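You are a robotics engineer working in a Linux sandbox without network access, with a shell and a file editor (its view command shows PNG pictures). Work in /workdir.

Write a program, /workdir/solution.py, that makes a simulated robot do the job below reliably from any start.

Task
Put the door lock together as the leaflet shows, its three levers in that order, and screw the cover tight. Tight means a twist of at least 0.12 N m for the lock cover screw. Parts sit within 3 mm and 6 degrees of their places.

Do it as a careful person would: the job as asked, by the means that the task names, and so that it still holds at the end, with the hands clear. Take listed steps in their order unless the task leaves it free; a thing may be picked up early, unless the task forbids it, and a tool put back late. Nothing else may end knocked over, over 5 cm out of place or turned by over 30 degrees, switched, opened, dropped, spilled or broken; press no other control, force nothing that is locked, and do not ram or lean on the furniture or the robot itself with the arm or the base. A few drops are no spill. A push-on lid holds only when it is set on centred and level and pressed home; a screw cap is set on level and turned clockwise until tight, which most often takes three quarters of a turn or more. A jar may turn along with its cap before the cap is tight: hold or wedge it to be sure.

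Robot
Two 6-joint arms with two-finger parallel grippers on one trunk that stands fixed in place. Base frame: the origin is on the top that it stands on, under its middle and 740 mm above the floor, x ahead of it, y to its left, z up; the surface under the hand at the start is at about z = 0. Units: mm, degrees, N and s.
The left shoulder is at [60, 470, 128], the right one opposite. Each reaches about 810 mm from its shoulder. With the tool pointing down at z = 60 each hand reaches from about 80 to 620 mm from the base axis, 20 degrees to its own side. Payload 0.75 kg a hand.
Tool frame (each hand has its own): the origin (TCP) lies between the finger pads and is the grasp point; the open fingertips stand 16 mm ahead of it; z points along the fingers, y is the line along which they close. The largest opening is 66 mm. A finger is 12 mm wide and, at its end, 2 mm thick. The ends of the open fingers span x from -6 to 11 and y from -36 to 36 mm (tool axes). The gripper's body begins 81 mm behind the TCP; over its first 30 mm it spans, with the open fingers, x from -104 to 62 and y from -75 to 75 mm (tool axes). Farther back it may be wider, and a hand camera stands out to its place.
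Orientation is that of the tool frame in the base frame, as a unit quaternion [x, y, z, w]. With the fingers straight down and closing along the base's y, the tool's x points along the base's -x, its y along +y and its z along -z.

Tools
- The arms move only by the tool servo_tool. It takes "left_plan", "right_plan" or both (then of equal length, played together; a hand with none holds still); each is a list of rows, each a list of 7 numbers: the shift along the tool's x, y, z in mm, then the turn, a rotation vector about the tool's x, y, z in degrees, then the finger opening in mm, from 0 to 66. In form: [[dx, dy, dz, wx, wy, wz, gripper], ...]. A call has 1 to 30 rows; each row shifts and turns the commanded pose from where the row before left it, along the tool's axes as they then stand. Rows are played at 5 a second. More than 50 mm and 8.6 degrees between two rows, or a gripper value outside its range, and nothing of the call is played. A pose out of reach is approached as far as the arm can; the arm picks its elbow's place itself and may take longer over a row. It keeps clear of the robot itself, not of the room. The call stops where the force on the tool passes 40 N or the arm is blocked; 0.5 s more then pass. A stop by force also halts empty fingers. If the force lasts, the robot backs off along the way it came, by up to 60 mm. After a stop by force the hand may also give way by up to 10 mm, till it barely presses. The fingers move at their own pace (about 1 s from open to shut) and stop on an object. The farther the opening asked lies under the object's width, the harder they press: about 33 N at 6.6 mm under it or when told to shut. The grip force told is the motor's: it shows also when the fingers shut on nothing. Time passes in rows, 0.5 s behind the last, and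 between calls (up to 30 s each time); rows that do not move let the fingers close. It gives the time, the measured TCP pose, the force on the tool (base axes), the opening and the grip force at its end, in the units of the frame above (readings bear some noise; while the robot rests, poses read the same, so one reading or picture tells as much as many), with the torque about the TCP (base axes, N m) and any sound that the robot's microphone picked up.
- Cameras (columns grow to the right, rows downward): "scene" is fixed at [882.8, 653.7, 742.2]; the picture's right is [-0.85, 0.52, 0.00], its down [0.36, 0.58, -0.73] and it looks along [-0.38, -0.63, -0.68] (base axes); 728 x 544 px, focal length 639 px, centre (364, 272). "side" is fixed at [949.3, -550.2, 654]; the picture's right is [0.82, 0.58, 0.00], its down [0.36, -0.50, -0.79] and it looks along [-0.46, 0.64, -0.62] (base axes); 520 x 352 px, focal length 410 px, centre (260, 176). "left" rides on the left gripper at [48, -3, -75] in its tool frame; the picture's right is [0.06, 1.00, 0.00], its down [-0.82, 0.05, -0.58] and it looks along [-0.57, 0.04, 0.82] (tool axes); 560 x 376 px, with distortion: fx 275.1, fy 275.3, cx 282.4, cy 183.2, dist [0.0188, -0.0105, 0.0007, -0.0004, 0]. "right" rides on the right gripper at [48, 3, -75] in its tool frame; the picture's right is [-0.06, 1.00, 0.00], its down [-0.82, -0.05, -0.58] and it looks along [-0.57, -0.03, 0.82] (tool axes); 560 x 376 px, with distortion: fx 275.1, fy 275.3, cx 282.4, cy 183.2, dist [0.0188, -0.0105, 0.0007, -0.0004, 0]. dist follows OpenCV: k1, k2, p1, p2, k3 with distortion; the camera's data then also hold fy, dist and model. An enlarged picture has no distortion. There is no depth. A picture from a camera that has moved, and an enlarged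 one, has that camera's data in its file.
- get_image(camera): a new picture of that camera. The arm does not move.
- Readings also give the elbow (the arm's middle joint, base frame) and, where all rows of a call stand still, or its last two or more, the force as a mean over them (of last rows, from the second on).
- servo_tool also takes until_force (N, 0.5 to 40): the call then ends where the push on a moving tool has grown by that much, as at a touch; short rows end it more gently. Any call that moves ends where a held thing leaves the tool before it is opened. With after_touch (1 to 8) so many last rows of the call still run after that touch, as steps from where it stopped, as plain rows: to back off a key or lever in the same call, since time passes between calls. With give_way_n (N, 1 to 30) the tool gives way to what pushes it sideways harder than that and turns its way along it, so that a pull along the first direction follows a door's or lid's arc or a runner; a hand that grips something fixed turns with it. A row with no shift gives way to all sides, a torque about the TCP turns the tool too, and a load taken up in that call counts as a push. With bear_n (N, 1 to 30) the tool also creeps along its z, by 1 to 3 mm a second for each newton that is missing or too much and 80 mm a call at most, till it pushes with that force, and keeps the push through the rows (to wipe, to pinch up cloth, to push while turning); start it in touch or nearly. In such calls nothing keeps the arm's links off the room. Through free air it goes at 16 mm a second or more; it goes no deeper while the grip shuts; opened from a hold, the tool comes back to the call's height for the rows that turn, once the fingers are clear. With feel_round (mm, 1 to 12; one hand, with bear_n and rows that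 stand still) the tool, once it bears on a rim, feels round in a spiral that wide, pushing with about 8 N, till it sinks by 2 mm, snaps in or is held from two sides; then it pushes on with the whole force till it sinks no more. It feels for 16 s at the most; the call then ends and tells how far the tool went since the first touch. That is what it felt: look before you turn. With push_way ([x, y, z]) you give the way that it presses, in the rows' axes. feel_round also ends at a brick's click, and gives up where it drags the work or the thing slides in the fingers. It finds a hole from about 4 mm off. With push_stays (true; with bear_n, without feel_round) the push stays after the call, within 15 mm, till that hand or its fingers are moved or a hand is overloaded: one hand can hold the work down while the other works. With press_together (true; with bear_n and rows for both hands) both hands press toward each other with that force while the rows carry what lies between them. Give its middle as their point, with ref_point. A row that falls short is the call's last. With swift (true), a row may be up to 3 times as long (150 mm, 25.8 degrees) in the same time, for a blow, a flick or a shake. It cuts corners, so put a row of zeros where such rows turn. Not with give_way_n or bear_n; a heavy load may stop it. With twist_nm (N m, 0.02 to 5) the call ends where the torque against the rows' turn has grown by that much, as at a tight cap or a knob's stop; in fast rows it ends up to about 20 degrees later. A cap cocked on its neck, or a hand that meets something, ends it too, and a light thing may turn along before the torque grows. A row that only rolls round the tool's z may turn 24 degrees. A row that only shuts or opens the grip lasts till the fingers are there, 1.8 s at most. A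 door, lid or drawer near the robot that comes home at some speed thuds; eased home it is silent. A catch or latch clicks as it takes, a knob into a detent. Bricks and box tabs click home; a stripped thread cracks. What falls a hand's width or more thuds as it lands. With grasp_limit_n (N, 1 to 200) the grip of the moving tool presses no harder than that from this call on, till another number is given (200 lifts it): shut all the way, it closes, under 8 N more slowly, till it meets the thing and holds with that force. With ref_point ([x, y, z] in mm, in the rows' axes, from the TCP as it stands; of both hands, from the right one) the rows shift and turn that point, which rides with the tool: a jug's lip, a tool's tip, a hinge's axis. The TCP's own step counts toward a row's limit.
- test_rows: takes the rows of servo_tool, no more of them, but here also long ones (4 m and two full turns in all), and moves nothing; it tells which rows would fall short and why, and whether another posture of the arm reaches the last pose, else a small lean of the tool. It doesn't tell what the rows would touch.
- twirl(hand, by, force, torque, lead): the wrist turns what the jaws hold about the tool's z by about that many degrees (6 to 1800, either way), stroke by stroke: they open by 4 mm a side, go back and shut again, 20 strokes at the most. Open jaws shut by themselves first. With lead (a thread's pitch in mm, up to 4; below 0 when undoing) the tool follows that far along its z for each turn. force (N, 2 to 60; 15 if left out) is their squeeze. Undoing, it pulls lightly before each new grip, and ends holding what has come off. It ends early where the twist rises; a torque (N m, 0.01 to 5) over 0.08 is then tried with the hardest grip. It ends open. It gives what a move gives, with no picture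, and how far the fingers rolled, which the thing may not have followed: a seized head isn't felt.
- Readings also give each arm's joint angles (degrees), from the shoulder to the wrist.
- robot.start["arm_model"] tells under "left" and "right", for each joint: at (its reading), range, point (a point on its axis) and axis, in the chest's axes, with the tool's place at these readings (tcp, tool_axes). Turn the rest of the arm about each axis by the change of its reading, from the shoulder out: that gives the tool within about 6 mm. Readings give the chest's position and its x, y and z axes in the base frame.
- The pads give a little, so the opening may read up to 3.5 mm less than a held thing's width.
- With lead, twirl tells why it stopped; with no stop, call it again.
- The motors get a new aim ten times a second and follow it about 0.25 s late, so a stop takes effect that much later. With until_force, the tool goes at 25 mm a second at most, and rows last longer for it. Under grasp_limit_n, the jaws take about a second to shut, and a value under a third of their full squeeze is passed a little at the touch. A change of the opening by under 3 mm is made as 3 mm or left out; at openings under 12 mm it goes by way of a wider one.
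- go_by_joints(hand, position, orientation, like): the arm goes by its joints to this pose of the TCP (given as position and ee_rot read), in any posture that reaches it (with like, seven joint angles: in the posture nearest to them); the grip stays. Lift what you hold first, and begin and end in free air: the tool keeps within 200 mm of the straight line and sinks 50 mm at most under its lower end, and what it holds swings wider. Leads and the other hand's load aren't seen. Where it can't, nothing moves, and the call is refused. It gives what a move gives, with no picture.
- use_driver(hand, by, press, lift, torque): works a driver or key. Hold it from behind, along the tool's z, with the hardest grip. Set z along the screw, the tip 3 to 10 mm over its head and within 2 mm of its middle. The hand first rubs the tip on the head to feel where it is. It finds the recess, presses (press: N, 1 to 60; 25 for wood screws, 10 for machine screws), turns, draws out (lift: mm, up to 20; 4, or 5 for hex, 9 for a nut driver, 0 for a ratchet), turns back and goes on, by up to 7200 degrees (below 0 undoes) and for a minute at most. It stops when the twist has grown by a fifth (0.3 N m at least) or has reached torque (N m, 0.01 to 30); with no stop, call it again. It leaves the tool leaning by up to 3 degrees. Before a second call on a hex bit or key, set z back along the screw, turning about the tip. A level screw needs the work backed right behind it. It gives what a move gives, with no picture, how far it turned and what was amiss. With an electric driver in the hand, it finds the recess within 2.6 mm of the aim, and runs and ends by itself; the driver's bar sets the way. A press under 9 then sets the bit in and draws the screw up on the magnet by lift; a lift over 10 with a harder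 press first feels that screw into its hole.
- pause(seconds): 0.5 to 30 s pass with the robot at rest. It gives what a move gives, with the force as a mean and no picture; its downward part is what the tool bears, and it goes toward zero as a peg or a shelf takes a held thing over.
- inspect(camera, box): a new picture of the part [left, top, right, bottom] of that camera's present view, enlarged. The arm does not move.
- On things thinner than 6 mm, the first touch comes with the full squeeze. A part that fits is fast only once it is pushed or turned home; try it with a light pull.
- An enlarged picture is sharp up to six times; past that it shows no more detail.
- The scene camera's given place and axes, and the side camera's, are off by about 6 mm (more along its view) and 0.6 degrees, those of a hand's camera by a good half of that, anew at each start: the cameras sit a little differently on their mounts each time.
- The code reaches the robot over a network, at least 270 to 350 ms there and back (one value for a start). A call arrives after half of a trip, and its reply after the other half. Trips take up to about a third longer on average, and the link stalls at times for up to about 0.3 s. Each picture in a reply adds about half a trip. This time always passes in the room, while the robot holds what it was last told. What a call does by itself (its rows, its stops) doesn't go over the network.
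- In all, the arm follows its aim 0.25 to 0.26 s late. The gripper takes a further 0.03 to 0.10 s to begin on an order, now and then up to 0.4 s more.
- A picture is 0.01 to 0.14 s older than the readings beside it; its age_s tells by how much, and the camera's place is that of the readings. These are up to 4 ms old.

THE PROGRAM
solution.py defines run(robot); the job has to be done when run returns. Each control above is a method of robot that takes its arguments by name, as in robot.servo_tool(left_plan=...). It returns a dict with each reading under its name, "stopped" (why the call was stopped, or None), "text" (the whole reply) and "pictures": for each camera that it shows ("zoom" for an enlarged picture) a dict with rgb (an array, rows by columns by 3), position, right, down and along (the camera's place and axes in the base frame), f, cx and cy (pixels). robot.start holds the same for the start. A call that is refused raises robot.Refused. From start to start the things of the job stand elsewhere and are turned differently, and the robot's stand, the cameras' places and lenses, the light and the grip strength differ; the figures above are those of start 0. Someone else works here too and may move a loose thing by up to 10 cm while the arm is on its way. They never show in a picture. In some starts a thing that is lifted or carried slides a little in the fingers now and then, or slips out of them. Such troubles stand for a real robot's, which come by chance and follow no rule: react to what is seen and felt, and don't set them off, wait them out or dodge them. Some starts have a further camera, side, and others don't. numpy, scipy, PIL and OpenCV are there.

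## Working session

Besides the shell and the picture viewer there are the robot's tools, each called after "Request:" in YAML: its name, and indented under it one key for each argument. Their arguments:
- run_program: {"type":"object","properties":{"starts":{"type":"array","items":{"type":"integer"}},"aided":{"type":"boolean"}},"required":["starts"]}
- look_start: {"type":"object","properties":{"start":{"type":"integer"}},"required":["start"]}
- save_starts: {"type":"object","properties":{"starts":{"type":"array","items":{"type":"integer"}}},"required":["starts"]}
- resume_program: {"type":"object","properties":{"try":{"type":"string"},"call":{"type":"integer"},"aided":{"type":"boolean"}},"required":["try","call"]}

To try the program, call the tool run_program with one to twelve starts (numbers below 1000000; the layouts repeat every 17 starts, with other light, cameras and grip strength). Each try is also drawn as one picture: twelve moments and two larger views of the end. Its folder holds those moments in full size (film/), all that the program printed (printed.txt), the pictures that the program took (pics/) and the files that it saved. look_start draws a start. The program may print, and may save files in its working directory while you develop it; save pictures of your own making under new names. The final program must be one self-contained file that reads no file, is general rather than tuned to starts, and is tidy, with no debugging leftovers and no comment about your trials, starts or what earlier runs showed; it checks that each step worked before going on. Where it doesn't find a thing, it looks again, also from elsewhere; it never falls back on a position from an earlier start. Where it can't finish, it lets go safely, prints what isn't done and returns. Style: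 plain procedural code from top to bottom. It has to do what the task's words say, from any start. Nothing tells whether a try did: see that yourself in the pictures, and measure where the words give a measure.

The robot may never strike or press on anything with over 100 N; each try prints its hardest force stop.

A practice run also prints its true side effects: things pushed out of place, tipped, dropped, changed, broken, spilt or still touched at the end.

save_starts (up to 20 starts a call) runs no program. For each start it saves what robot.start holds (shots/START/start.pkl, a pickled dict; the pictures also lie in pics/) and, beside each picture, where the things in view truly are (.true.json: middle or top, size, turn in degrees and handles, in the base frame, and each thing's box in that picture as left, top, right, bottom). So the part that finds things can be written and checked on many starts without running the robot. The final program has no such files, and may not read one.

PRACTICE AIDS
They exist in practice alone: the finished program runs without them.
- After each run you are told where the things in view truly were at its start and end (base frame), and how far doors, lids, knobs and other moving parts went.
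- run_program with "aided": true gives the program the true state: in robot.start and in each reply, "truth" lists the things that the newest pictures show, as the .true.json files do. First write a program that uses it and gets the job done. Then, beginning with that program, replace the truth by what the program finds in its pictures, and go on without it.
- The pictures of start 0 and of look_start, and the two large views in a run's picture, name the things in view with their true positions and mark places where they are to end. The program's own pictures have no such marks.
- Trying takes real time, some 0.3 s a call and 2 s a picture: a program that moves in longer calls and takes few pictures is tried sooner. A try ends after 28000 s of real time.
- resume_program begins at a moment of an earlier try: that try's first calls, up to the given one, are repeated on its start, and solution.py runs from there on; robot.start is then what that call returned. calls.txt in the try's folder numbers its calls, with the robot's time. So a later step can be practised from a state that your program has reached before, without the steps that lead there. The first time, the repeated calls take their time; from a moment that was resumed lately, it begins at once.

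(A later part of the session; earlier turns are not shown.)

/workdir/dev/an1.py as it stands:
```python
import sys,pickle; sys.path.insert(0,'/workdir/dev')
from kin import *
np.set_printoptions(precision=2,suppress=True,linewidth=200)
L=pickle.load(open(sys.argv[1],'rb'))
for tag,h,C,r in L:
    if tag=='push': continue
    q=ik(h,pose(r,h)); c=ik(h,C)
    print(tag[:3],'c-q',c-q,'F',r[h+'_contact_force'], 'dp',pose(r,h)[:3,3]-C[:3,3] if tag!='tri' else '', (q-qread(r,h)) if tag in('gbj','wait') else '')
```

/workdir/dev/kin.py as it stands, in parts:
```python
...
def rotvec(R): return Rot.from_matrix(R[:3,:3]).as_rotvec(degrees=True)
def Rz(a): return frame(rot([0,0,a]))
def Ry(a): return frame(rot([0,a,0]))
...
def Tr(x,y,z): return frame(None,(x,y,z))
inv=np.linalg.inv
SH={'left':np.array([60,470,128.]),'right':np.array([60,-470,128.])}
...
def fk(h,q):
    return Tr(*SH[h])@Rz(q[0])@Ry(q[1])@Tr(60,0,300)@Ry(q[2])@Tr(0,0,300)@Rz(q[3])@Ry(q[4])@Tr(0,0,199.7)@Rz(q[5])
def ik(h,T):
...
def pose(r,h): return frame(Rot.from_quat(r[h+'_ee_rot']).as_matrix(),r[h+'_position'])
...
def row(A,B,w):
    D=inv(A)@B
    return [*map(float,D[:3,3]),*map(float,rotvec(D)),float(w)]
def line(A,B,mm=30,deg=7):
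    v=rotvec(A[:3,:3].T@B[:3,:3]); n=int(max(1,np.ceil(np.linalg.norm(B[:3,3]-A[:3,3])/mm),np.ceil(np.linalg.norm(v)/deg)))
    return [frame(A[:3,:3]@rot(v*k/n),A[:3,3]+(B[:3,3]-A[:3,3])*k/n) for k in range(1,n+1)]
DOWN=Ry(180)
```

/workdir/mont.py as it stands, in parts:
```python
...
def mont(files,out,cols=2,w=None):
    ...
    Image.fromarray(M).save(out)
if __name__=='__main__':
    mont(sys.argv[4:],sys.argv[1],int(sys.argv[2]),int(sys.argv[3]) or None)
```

```bash
cd /workdir; python3 dev/an1.py runs/005_start0/log.pkl
```

```text
gbj c-q [-0.1  -0.4  -0.09 -0.11 -0.24 -0.19] F [0.3, 0.4, 0.9] dp [-1.8 -0.2 -3.7] [ 0.04 -0.12  0.15  0.01 -0.01  0.02]
go c-q [-0.07 -0.35 -0.23 -0.1   0.02 -0.17] F [1.0, 0.1, 1.2] dp [-1.5 -0.2 -4. ] 
tri c-q [ 0.06 -0.35  0.    0.09 -0.01  0.38] F [0.3, -0.5, 0.6] dp  
tri c-q [-0.26 -0.72 -0.56 -0.26 -0.29 -0.28] F [-1.7, -1.8, -0.4] dp  
tri c-q [-0.37 -1.02 -0.9  -0.16  0.09 -0.27] F [1.0, 0.5, -0.6] dp  
tri c-q [-0.1  -1.32 -0.97 -0.33 -0.04 -0.39] F [-1.5, -0.1, -1.6] dp  
tri c-q [-0.37 -1.59 -0.73  0.06 -0.44 -0.63] F [-0.3, -0.1, -1.0] dp  
tri c-q [-0.07 -1.88 -0.5  -0.26 -0.53 -0.12] F [-0.9, 0.7, -1.2] dp  
tri c-q [-0.31 -1.9  -0.82  0.04 -0.2  -0.3 ] F [0.0, 0.5, -2.2] dp  
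tri c-q [-0.13 -2.08 -0.35 -0.17 -0.47 -0.28] F [1.7, 1.3, -1.6] dp  
tri c-q [-0.28 -1.97 -0.59 -0.15 -0.24 -0.18] F [0.8, 1.3, -1.4] dp  
tri c-q [-0.31 -2.02 -0.69  0.03 -0.17 -0.57] F [0.6, 0.2, -0.8] dp  
tri c-q [-0.39 -2.05 -0.58  0.02 -0.46 -0.62] F [0.3, 0.1, -1.2] dp  
tri c-q [-0.05 -1.65 -0.26  0.1   0.1   0.02] F [4.3, 3.8, 0.4] dp  
tri c-q [ 0.22 -1.24 -0.33  0.01  0.4   0.4 ] F [2.6, 3.5, 0.4] dp  
tri c-q [ 0.32 -0.94 -0.37 -0.07  0.28  0.38] F [2.6, 2.1, 0.7] dp  
tri c-q [ 0.21 -0.74 -0.11 -0.   -0.36  0.35] F [-0.4, -0.3, 0.9] dp  
tri c-q [ 0.24 -0.36 -0.23  0.07  0.02  0.22] F [0.6, 0.8, 1.2] dp  
tri c-q [ 0.09 -0.52  0.1   0.27 -0.16 -0.  ] F [0.8, 0.1, 0.9] dp  
tri c-q [ 0.16 -0.45 -0.13  0.29  0.01  0.04] F [-0.3, -0.8, -0.2] dp  
tri c-q [ 0.24 -0.45 -0.2   0.22  0.16  0.46] F [1.2, -0.2, 2.0] dp  
tri c-q [ 0.22 -0.42 -0.18  0.21  0.13  0.42] F [0.4, -0.2, 1.7] dp  
awa c-q [ 0.22 -0.25 -0.51 -0.14  0.16 -0.17] F [-0.4, 0.1, 0.2] dp [-0.51 -2.45 -4.43] 
dit c-q [ 0.06 -1.38 -0.59 -0.05  0.35  0.07] F [1.0, 0.4, -1.0] dp [ -1.3  -1.8 -14.2] 
awa c-q [ 0.05 -1.89 -0.86 -0.15 -0.3  -0.5 ] F [1.0, 0.1, -1.8] dp [ -3.72  -3.66 -20.35] 
dit c-q [ 0.07 -1.06 -0.63 -0.14 -0.   -0.01] F [-0.7, 0.8, 0.1] dp [ -2.3  -2.6 -11.8] 
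awa c-q [ 0.29 -0.47  0.21  0.32 -0.13  0.35] F [-0.1, -0.3, 0.1] dp [ 2.69 -2.05 -2.73] 
dit c-q [-0.03 -1.06 -0.86 -0.14  0.22  0.12] F [-0.1, 0.2, -0.3] dp [ -3.1  -2.3 -12.9] 
awa c-q [-0.09 -1.65 -1.11 -0.15 -0.13 -0.65] F [0.2, 1.0, -1.4] dp [ -4.92  -3.16 -19.65] 
dit c-q [ 0.11 -0.51 -1.   -0.04  0.21  0.01] F [-1.9, -2.6, -0.8] dp [-2.3 -3.6 -9.2] 
wai c-q [ 0.12 -0.57 -0.86 -0.04  0.14  0.13] F [-1.9, -2.5, -0.4] dp [-2.  -3.4 -9. ] [ 0.01 -0.15  0.13 -0.06 -0.08  0.  ]
go c-q [ 0.05 -1.18  0.01  0.13 -0.26 -0.12] F [2.8, 1.7, -0.5] dp [-0.9 -1.2 -7.1] 
tri c-q [ 0.5   0.12 -0.38  0.15  0.3   0.49] F [0.3, -0.2, 1.1] dp  
tri c-q [ 0.03 -0.29 -0.79 -0.04  0.04 -0.07] F [-1.4, -0.5, 0.8] dp  
tri c-q [-0.04 -0.61 -1.17 -0.18 -0.1  -0.25] F [-1.8, -0.6, -0.2] dp  
tri c-q [-0.12 -0.95 -1.21 -0.01  0.07 -0.23] F [-0.8, -0.6, -1.1] dp  
tri c-q [-0.1  -1.17 -1.19 -0.24  0.1  -0.17] F [-0.9, 0.4, -1.7] dp  
tri c-q [-0.14 -1.15 -1.18 -0.06  0.22 -0.34] F [0.0, 1.0, -1.4] dp  
tri c-q [-0.12 -1.43 -0.99 -0.19 -0.15 -0.33] F [0.1, -0.1, -1.7] dp  
tri c-q [-0.09 -1.41 -1.   -0.1  -0.09 -0.28] F [-0.1, 1.2, -1.9] dp  
tri c-q [-0.09 -1.42 -1.02 -0.18 -0.05 -0.19] F [0.7, 0.8, -2.5] dp  
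tri c-q [-0.11 -1.18 -1.2  -0.24  0.02 -0.35] F [-0.2, 0.2, -2.1] dp  
tri c-q [-0.09 -1.25 -1.24 -0.25  0.12 -0.15] F [-0.9, 0.3, -1.3] dp  
tri c-q [ 0.2  -0.92 -0.83  0.22  0.21  0.36] F [-0.1, 1.4, -2.0] dp  
tri c-q [ 0.36 -0.58 -0.62  0.13  0.08  0.26] F [0.2, -0.5, 0.7] dp  
tri c-q [ 0.35 -0.24 -0.52  0.14  0.28  0.19] F [0.5, 0.9, 1.7] dp  
tri c-q [ 0.33 -0.06 -0.63  0.17  0.35  0.21] F [0.6, -0.3, 1.1] dp  
tri c-q [ 0.36 -0.   -0.47  0.23  0.39  0.16] F [0.6, -0.2, 0.3] dp  
tri c-q [ 0.46 -0.21 -0.42  0.19  0.33  0.21] F [0.4, -0.8, 1.0] dp  
tri c-q [ 0.5  -0.14 -0.57 -0.04  0.4   0.39] F [0.4, -0.1, 1.1] dp  
tri c-q [ 0.35 -0.09 -0.44  0.31  0.34  0.39] F [0.2, -0.7, 0.9] dp  
tri c-q [ 0.54 -0.1  -0.37  0.28  0.2   0.53] F [0.3, -1.5, 1.5] dp  
awa c-q [ 0.47 -0.12 -0.53 -0.13  0.03 -0.02] F [0.2, -1.2, 0.2] dp [-1.7  -3.37 -3.04] 
dit c-q [ 0.32 -0.7  -0.83 -0.13  0.09  0.37] F [0.1, -0.5, 0.0] dp [-3.6 -3.2 -8.2] 
awa c-q [ 0.02 -1.07 -1.29 -0.28  0.   -0.11] F [0.2, 0.9, -1.7] dp [ -6.8   -1.96 -13.32] 
dit c-q [ 0.25 -0.53 -0.69 -0.1   0.13  0.17] F [-0.1, 0.1, 0.5] dp [-2.8 -2.5 -6.5] 
awa c-q [ 0.33  0.26 -0.73  0.31  0.42  0.47] F [-0.2, 1.3, 1.2] dp [-1.1  -3.77 -1.84] 
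dit c-q [ 0.29 -0.43 -1.01 -0.2   0.14  0.25] F [-1.3, -0.5, -1.7] dp [-4.4 -3.1 -7.4] 
awa c-q [ 0.04 -0.97 -1.42 -0.35  0.18 -0.19] F [-0.4, -0.3, -1.5] dp [ -6.9   -1.86 -13.32] 
dit c-q [ 0.19 -0.35 -0.83 -0.1   0.1   0.23] F [-0.1, -0.3, 0.8] dp [-3.7 -2.5 -6.1] 
wai c-q [ 0.2  -0.37 -0.81 -0.1   0.09  0.24] F [-0.1, -0.4, -0.1] dp [-3.6 -2.5 -6.1] [ 0.03 -0.05 -0.02 -0.1   0.05  0.09]
go c-q [ 0.32 -0.01 -2.01  0.1   0.26 -0.51] F [-2.9, -2.6, 0.5] dp [ -4.3  -8.3 -12.6] 
go c-q [ 0.23 -0.3  -0.44 -0.17 -0.19 -0.23] F [0.2, 0.5, 0.8] dp [-1.4 -3.8 -5.9] 
go c-q [-0.23 -1.45 -1.5   0.29  0.92 -0.46] F [4.6, 5.4, 0.0] dp [ -3.6  -1.4 -24.2] 
```

```bash
cd /workdir; df -h . | tail -1
cat > dev/rec.py <<'EOF'
"""Development only: records all calls of a try, and loads them again with their pictures."""
import pickle,glob,os,time
import numpy as np
class Rec:
    def __init__(s,robot):
        s._r=robot; s.start=robot.start; s.Refused=robot.Refused; s._f=open('log.pkl','wb'); s._put('start',{},robot.start); s.tag=None
    def _put(s,name,k,r):
        r=dict(r); r['pictures']={c:{a:b for a,b in p.items() if a!='rgb'} for c,p in r.get('pictures',{}).items()}
        pickle.dump((name,k,r,getattr(s,'tag',None) if name!='start' else None),s._f); s._f.flush()
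    def __getattr__(s,name):
        if name.startswith('_'): raise AttributeError(name)
        def call(**k):
            r=getattr(s._r,name)(**k); s._put(name,k,r); return r
        return call
def load(d):
    L=[]
    with open(d+'/log.pkl','rb') as f:
        while True:
            try: L.append(pickle.load(f))
            except (EOFError,pickle.UnpicklingError): break
    files=sorted(glob.glob(d+'/pics/*.png'),key=lambda f:int(os.path.basename(f).split('_')[0]))
    for n,k,r,t in L:
        for c,p in r['pictures'].items():
            f=[x for x in files if x.endswith('_'+c+'.png')]
            if f: p['file']=f[0]; files.remove(f[0])
    return L
def rgb(p):
    from PIL import Image
    if 'rgb' not in p: p['rgb']=np.array(Image.open(p['file']).convert('RGB'))
    return p
EOF
cat > solution.py <<'EOF'
import sys,pickle,time; sys.path.insert(0,'/workdir/dev')
from kin import *
from rec import Rec
def run(robot):
    robot=Rec(robot)
    cmd={h:pose(robot.start,h) for h in SH}
    def play(h,Ts,w=66,**k):
        for i in range(0,len(Ts),30):
            rows=[]
            for T in Ts[i:i+30]: rows.append(row(cmd[h],T,w)); cmd[h]=T
            r=robot.servo_tool(**{h+'_plan':rows},**k)
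        return r
    def jmove(h,T,w=66):
        a,b=ik(h,cmd[h]),ik(h,T); n=2
        while True:
            Ts=[fk(h,a+(b-a)*k/n) for k in range(n+1)]
            if all(np.linalg.norm(x[:3,3]-y[:3,3])<45 and np.linalg.norm(rotvec(inv(x)@y))<8 for x,y in zip(Ts,Ts[1:])): break
            n+=1
        return play(h,Ts[1:]+Ts[-1:],w)
    park={'left':Tr(330,560,220)@DOWN,'right':Tr(330,-560,220)@DOWN}
    for h in park: play(h,line(cmd[h],park[h]))
    r=robot.get_image(camera='scene'); truth=r['truth']
    if 'side' in robot.start['pictures']:
        r=robot.get_image(camera='side'); truth+= [t for t in r['truth'] if t not in truth]
    things=[t for t in truth if any(k in t['name'] for k in('case','bolt','spring','follower','lever','cover','driver','board'))]
    for cam in('scene','side'):
        if cam not in robot.start['pictures']: continue
        p=robot.start['pictures'][cam]; H,W=p['rgb'].shape[:2]
        for t in things:
            if 'lever' in t['name'] and 'brass' not in t['name']: continue
            d=np.array(t['centre'])-p['position']; z=d@p['along']; u=p['cx']+p['f']*d@p['right']/z; v=p['cy']+p['f']*d@p['down']/z
            s=max(W/12,p['f']*(np.linalg.norm(t['size'])/2+10)/z); s2=s*H/W
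            u=np.clip(u,s,W-s); v=np.clip(v,s2,H-s2)
            robot.tag=t; robot.inspect(camera=cam,box=[int(u-s),int(v-s2),int(u+s),int(v+s2)])
    for h in SH:
        for t in things:
            c=np.array(t['centre']); n=t['name']
            if 'board' in n or ('case' not in n and (c[1]>0)!=(h=='left')): continue
            az=np.degrees(np.arctan2(*(c-SH[h])[1::-1]))
            views=[(0,0),(90,0),(-90,0),(160,30),(45,15),(-45,15),(0,30),(0,50),(-150,20)] if 'case' in n else [(t['yaw']-az,0),(t['yaw']-az+90,15)]
            for yaw,lean in views:
                yaw=(yaw+90)%180-90 if 'case' not in n else yaw
                dist=max(60,t['size'][0]*.8)+ (60 if 'driver' in n else 0)
                for l in range(lean,60,5):
                    T=Tr(*c)@Rz(az)@Ry(-l)@Rz(yaw)@DOWN@Tr(5,0,-dist)
                    q=ik(h,T)
                    if q is not None and q[2]>35 and abs(q[5])<170 and q[4]>20 and T[2,3]>(130 if h=='left' else 70): break
                    if q is not None and T[2,3]<=(130 if h=='left' else 70): dist+=25
                else: continue
                if h=='left' and cmd[h][1,3]>500: jmove(h,Tr(0,0,220-T[2,3])@T if ik(h,Tr(0,0,220-T[2,3])@T) is not None else T)
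                jmove(h,T)
                robot.tag=t
                zoom=np.clip(dist+75,0,999)/ (t['size'][0]+45)*376/275*.95
                zoom=float(np.clip(zoom,1.2,5)); v=183-275*np.tan(np.radians(34.8)-np.arctan2(43,75+dist)); s=280/zoom; s2=188/zoom
                v=np.clip(v,s2,376-s2)
                robot.inspect(camera=h,box=[int(280-s),int(v-s2),int(280+s),int(v+s2)])
        jmove(h,park[h])
        for w in (66,40,20,0):
            play(h,[park[h]]*2,w); robot.tag={'name':'fingers'}; robot.inspect(camera=h,box=[130,60,430,260])
        play(h,[park[h]]*2,66)
EOF
```

```text
/dev/vda        252G  1.5G   80G   2% /
```

Request:
run_program:
  starts: [1,4,6,13]
  aided: true

```text
start 1: the program ran to its end; ended at 216 s after 127 calls; force stops 0; side effects: none; picture: runs/006_start1/film.png
truly, at the start (base frame, mm): rim lock case middle [441.0, -27.0, 25.0], turned 94.0 degrees; latch bolt middle [370.0, -244.0, 16.0], turned -81.0 degrees; latch spring middle [434.0, -394.0, 5.0], turned -4.0 degrees; spindle follower middle [507.0, -259.0, 17.0], turned 126.0 degrees; dead bolt middle [495.0, -170.0, 17.0], turned 166.0 degrees; brass lock lever middle [533.0, -330.0, 19.0], turned 84.0 degrees; blued lock lever middle [488.0, -325.0, 19.0], turned 84.0 degrees; copper lock lever middle [577.0, -334.0, 19.0], turned 84.0 degrees; lock cover middle [552.0, 199.0, 23.0], turned -59.0 degrees; lock cover screw middle [451.0, 340.0, 12.0], turned 77.0 degrees; lock cover screw middle [436.0, 218.0, 13.0], turned -137.0 degrees; lock leaflet middle [200.0, 57.0, 133.0], turned 92.0 degrees; lock parts board middle [478.0, -271.0, 9.0], turned 84.0 degrees; short screwdriver middle [392.0, 279.0, 57.0], turned -71.0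 degrees; lock cover board middle [478.0, 242.0, 23.0], turned 103.0 degrees
truly, at the end (base frame, mm): rim lock case middle [441.0, -27.0, 25.0], turned 94.0 degrees; latch bolt middle [370.0, -244.0, 16.0], turned -81.0 degrees; latch spring middle [434.0, -394.0, 5.0], turned -4.0 degrees; spindle follower middle [507.0, -259.0, 17.0], turned 126.0 degrees; dead bolt middle [495.0, -170.0, 17.0], turned 166.0 degrees; brass lock lever middle [533.0, -330.0, 19.0], turned 84.0 degrees; blued lock lever middle [488.0, -325.0, 19.0], turned 84.0 degrees; copper lock lever middle [577.0, -334.0, 19.0], turned 84.0 degrees; lock cover middle [552.0, 199.0, 23.0], turned -59.0 degrees; lock cover screw middle [451.0, 340.0, 12.0], turned 77.0 degrees; lock cover screw middle [436.0, 218.0, 13.0], turned -137.0 degrees; laser level switch middle [230.0, 820.0, 147.0], turned to -10.0 degrees (shut -10.0, open 10.0); laser level middle [230.0, 820.0, 95.0], turned -90.0 degrees; short screwdriver middle [392.0, 279.0, 57.0], turned -71.0 degrees; lock parts board middle [478.0, -271.0, 9.0], turned 84.0 degrees; lock cover board middle [478.0, 242.0, 23.0], turned 103.0 degrees
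truly, parts that move: laser level switch turns from -10 (shut) to 10 (open) degrees: -10 at the start, -10 to -10 on the way, -10 at the end

start 4: the program ran to its end; ended at 224 s after 128 calls; force stops 0; side effects: none; picture: runs/006_start4/film.png
truly, at the start (base frame, mm): rim lock case middle [498.0, -6.0, 25.0], turned -13.0 degrees; latch bolt middle [287.0, -359.0, 14.0], turned 26.0 degrees; latch spring middle [438.0, -207.0, 14.0], turned -26.0 degrees; spindle follower middle [504.0, -170.0, 8.0], turned 33.0 degrees; dead bolt middle [363.0, -175.0, 13.0], turned 178.0 degrees; brass lock lever middle [495.0, -343.0, 19.0], turned 88.0 degrees; blued lock lever middle [450.0, -342.0, 19.0], turned 88.0 degrees; copper lock lever middle [540.0, -344.0, 19.0], turned 88.0 degrees; lock cover middle [606.0, 325.0, 20.0], turned 64.0 degrees; lock cover screw middle [515.0, 193.0, 13.0], turned -7.0 degrees; lock cover screw middle [463.0, 214.0, 13.0], turned -177.0 degrees; lock leaflet middle [171.0, -81.0, 133.0], turned 87.0 degrees; short screwdriver middle [412.0, 316.0, 57.0], turned -79.0 degrees; lock cover board middle [492.0, 267.0, 23.0], turned 95.0 degrees; lock parts board middle [437.0, -289.0, 9.0], turned 88.0 degrees
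truly, at the end (base frame, mm): rim lock case middle [498.0, -6.0, 25.0], turned -13.0 degrees; latch bolt middle [287.0, -359.0, 14.0], turned 26.0 degrees; latch spring middle [438.0, -207.0, 14.0], turned -26.0 degrees; spindle follower middle [504.0, -170.0, 8.0], turned 33.0 degrees; dead bolt middle [363.0, -175.0, 13.0], turned 178.0 degrees; brass lock lever middle [495.0, -343.0, 19.0], turned 88.0 degrees; blued lock lever middle [450.0, -342.0, 19.0], turned 88.0 degrees; copper lock lever middle [540.0, -344.0, 19.0], turned 88.0 degrees; lock cover middle [606.0, 325.0, 20.0], turned 64.0 degrees; lock cover screw middle [515.0, 193.0, 13.0], turned -7.0 degrees; lock cover screw middle [463.0, 214.0, 13.0], turned -177.0 degrees; short screwdriver middle [412.0, 316.0, 57.0], turned -79.0 degrees; lock parts board middle [437.0, -289.0, 9.0], turned 88.0 degrees; lock cover board middle [492.0, 267.0, 23.0], turned 95.0 degrees

start 6: the program ran to its end; ended at 212 s after 127 calls; force stops 0; side effects: none; picture: runs/006_start6/film.png
truly, at the start (base frame, mm): rim lock case middle [508.0, 24.0, 25.0], turned -168.0 degrees; latch bolt middle [329.0, -244.0, 16.0], turned -160.0 degrees; latch spring middle [539.0, -228.0, 14.0], turned 97.0 degrees; spindle follower middle [528.0, -152.0, 17.0], turned -92.0 degrees; dead bolt middle [401.0, -149.0, 17.0], turned 129.0 degrees; brass lock lever middle [522.0, -293.0, 19.0], turned 73.0 degrees; blued lock lever middle [479.0, -280.0, 19.0], turned 73.0 degrees; copper lock lever middle [565.0, -306.0, 19.0], turned 73.0 degrees; lock cover middle [537.0, 288.0, 24.0], turned 92.0 degrees; lock cover screw middle [595.0, 173.0, 4.0], turned -160.0 degrees; lock cover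 screw middle [464.0, 365.0, 13.0], turned 82.0 degrees; lock leaflet middle [192.0, 141.0, 133.0], turned 93.0 degrees; short screwdriver middle [401.0, 341.0, 57.0], turned -83.0 degrees; lock cover board middle [477.0, 287.0, 23.0], turned 92.0 degrees
truly, at the end (base frame, mm): rim lock case middle [508.0, 24.0, 25.0], turned -168.0 degrees; latch bolt middle [329.0, -244.0, 16.0], turned -160.0 degrees; latch spring middle [539.0, -228.0, 14.0], turned 97.0 degrees; spindle follower middle [528.0, -152.0, 17.0], turned -92.0 degrees; dead bolt middle [401.0, -149.0, 17.0], turned 129.0 degrees; brass lock lever middle [522.0, -293.0, 19.0], turned 73.0 degrees; blued lock lever middle [479.0, -280.0, 19.0], turned 73.0 degrees; copper lock lever middle [565.0, -306.0, 19.0], turned 73.0 degrees; lock cover middle [537.0, 288.0, 24.0], turned 92.0 degrees; lock cover screw middle [595.0, 173.0, 4.0], turned -160.0 degrees; lock cover screw middle [464.0, 365.0, 13.0], turned 82.0 degrees; short screwdriver middle [401.0, 341.0, 57.0], turned -83.0 degrees; laser level middle [230.0, 870.0, 95.0], turned -90.0 degrees; lock cover board middle [477.0, 287.0, 23.0], turned 92.0 degrees; lock parts board middle [479.0, -226.0, 9.0], turned 73.0 degrees

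start 13: the program ran to its end; ended at 210 s after 127 calls; force stops 0; side effects: none; picture: runs/006_start13/film.png
truly, at the start (base frame, mm): rim lock case middle [520.0, 28.0, 25.0], turned -80.0 degrees; latch bolt middle [352.0, -331.0, 16.0], turned -20.0 degrees; latch spring middle [545.0, -221.0, 14.0], turned 2.0 degrees; spindle follower middle [634.0, -249.0, 8.0], turned 78.0 degrees; dead bolt middle [387.0, -247.0, 20.0], turned 157.0 degrees; brass lock lever middle [518.0, -303.0, 19.0], turned 81.0 degrees; blued lock lever middle [474.0, -296.0, 19.0], turned 81.0 degrees; copper lock lever middle [562.0, -310.0, 19.0], turned 81.0 degrees; lock cover middle [566.0, 251.0, 20.0], turned 144.0 degrees; lock cover screw middle [404.0, 299.0, 13.0], turned -161.0 degrees; lock cover screw middle [439.0, 189.0, 4.0], turned -121.0 degrees; lock leaflet middle [163.0, -50.0, 133.0], turned 90.0 degrees; short screwdriver middle [386.0, 369.0, 57.0], turned -92.0 degrees; lock cover board middle [453.0, 303.0, 23.0], turned 83.0 degrees
truly, at the end (base frame, mm): rim lock case middle [520.0, 28.0, 25.0], turned -80.0 degrees; latch bolt middle [352.0, -331.0, 16.0], turned -20.0 degrees; latch spring middle [545.0, -221.0, 14.0], turned 2.0 degrees; spindle follower middle [634.0, -249.0, 8.0], turned 78.0 degrees; dead bolt middle [387.0, -247.0, 20.0], turned 157.0 degrees; brass lock lever middle [518.0, -303.0, 19.0], turned 81.0 degrees; blued lock lever middle [474.0, -296.0, 19.0], turned 81.0 degrees; copper lock lever middle [562.0, -310.0, 19.0], turned 81.0 degrees; lock cover middle [566.0, 251.0, 20.0], turned 144.0 degrees; lock cover screw middle [404.0, 299.0, 13.0], turned -161.0 degrees; lock cover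 screw middle [439.0, 189.0, 4.0], turned -121.0 degrees; short screwdriver middle [386.0, 369.0, 57.0], turned -92.0 degrees; laser level middle [230.0, 870.0, 95.0], turned -90.0 degrees; lock cover board middle [453.0, 303.0, 23.0], turned 83.0 degrees; lock parts board middle [467.0, -243.0, 9.0], turned 81.0 degrees
```

```bash
cd /workdir; cat > dev/sheet.py <<'EOF'
import sys; sys.path.insert(0,'/workdir/dev'); sys.path.insert(0,'/workdir')
from rec import *; from mont import mont; import cv2
def pics(runs,word,cams=('left','right')):
    out=[]
    for d in runs:
        for n,k,r,t in load(d):
            if n=='inspect' and t and word in t['name'] and k['camera'] in cams:
                p=rgb(r['pictures']['zoom']); p['cam']=k['camera']; p['truth']=t; out.append(p)
    return out
if __name__=='__main__':
    P=pics(sys.argv[5:],sys.argv[1],sys.argv[2].split(','))
    ims=[]
    for p in P:
        im=p['rgb'].copy(); cv2.putText(im,p['file'].split('start')[1].replace('/pics',''),(5,18),0,0.6,(255,0,0),2); ims.append(im)
    mont(ims,'m1.png',int(sys.argv[3]),int(sys.argv[4]) or None)
EOF
python3 dev/sheet.py case right 3 0 runs/006_start1
```

```text
(no output)
```

View /workdir/m1.png

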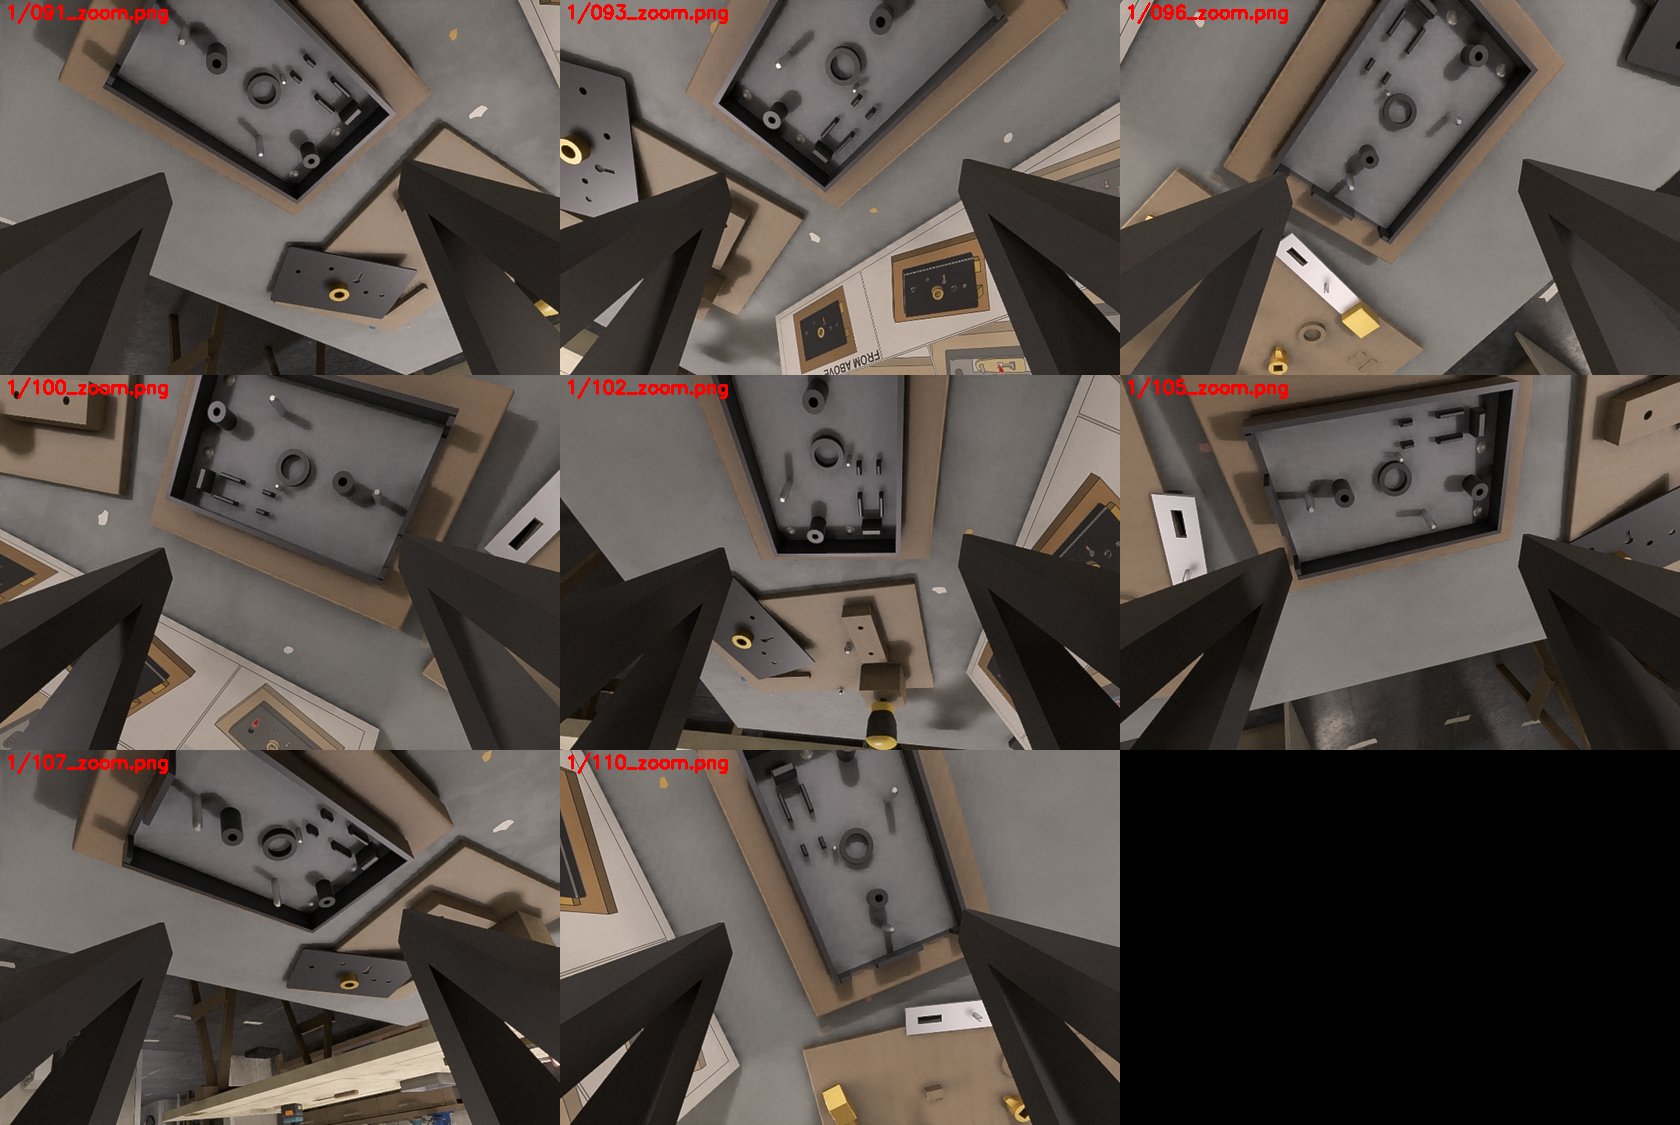

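```bash
cd /workdir; python3 - <<'EOF'
import sys; sys.path.insert(0,'dev')
from sheet import *
R=['runs/006_start1','runs/006_start4','runs/006_start6','runs/006_start13']
def sh(P,out,cols,w):
    ims=[]
    for p in P:
        im=p['rgb'].copy(); cv2.putText(im,p['file'].split('start')[1].replace('/pics',''),(5,18),0,0.6,(255,0,0),2); ims.append(im)
    mont(ims,out,cols,w)
sh(pics(R[:2],'latch bolt')+pics(R[:2],'dead')+pics(R[:2],'foll')+pics(R[3:],'foll')+pics(R[:1],'spring'),'m1.png',4,480)
sh(pics(R[:2],'cover screw')[:6]+pics(R[:1],'driver')+[p for p in pics(R[:2],'cover') if p['truth']['name']=='lock cover'],'m2.png',4,480)
EOF
```

```text
(no output)
```

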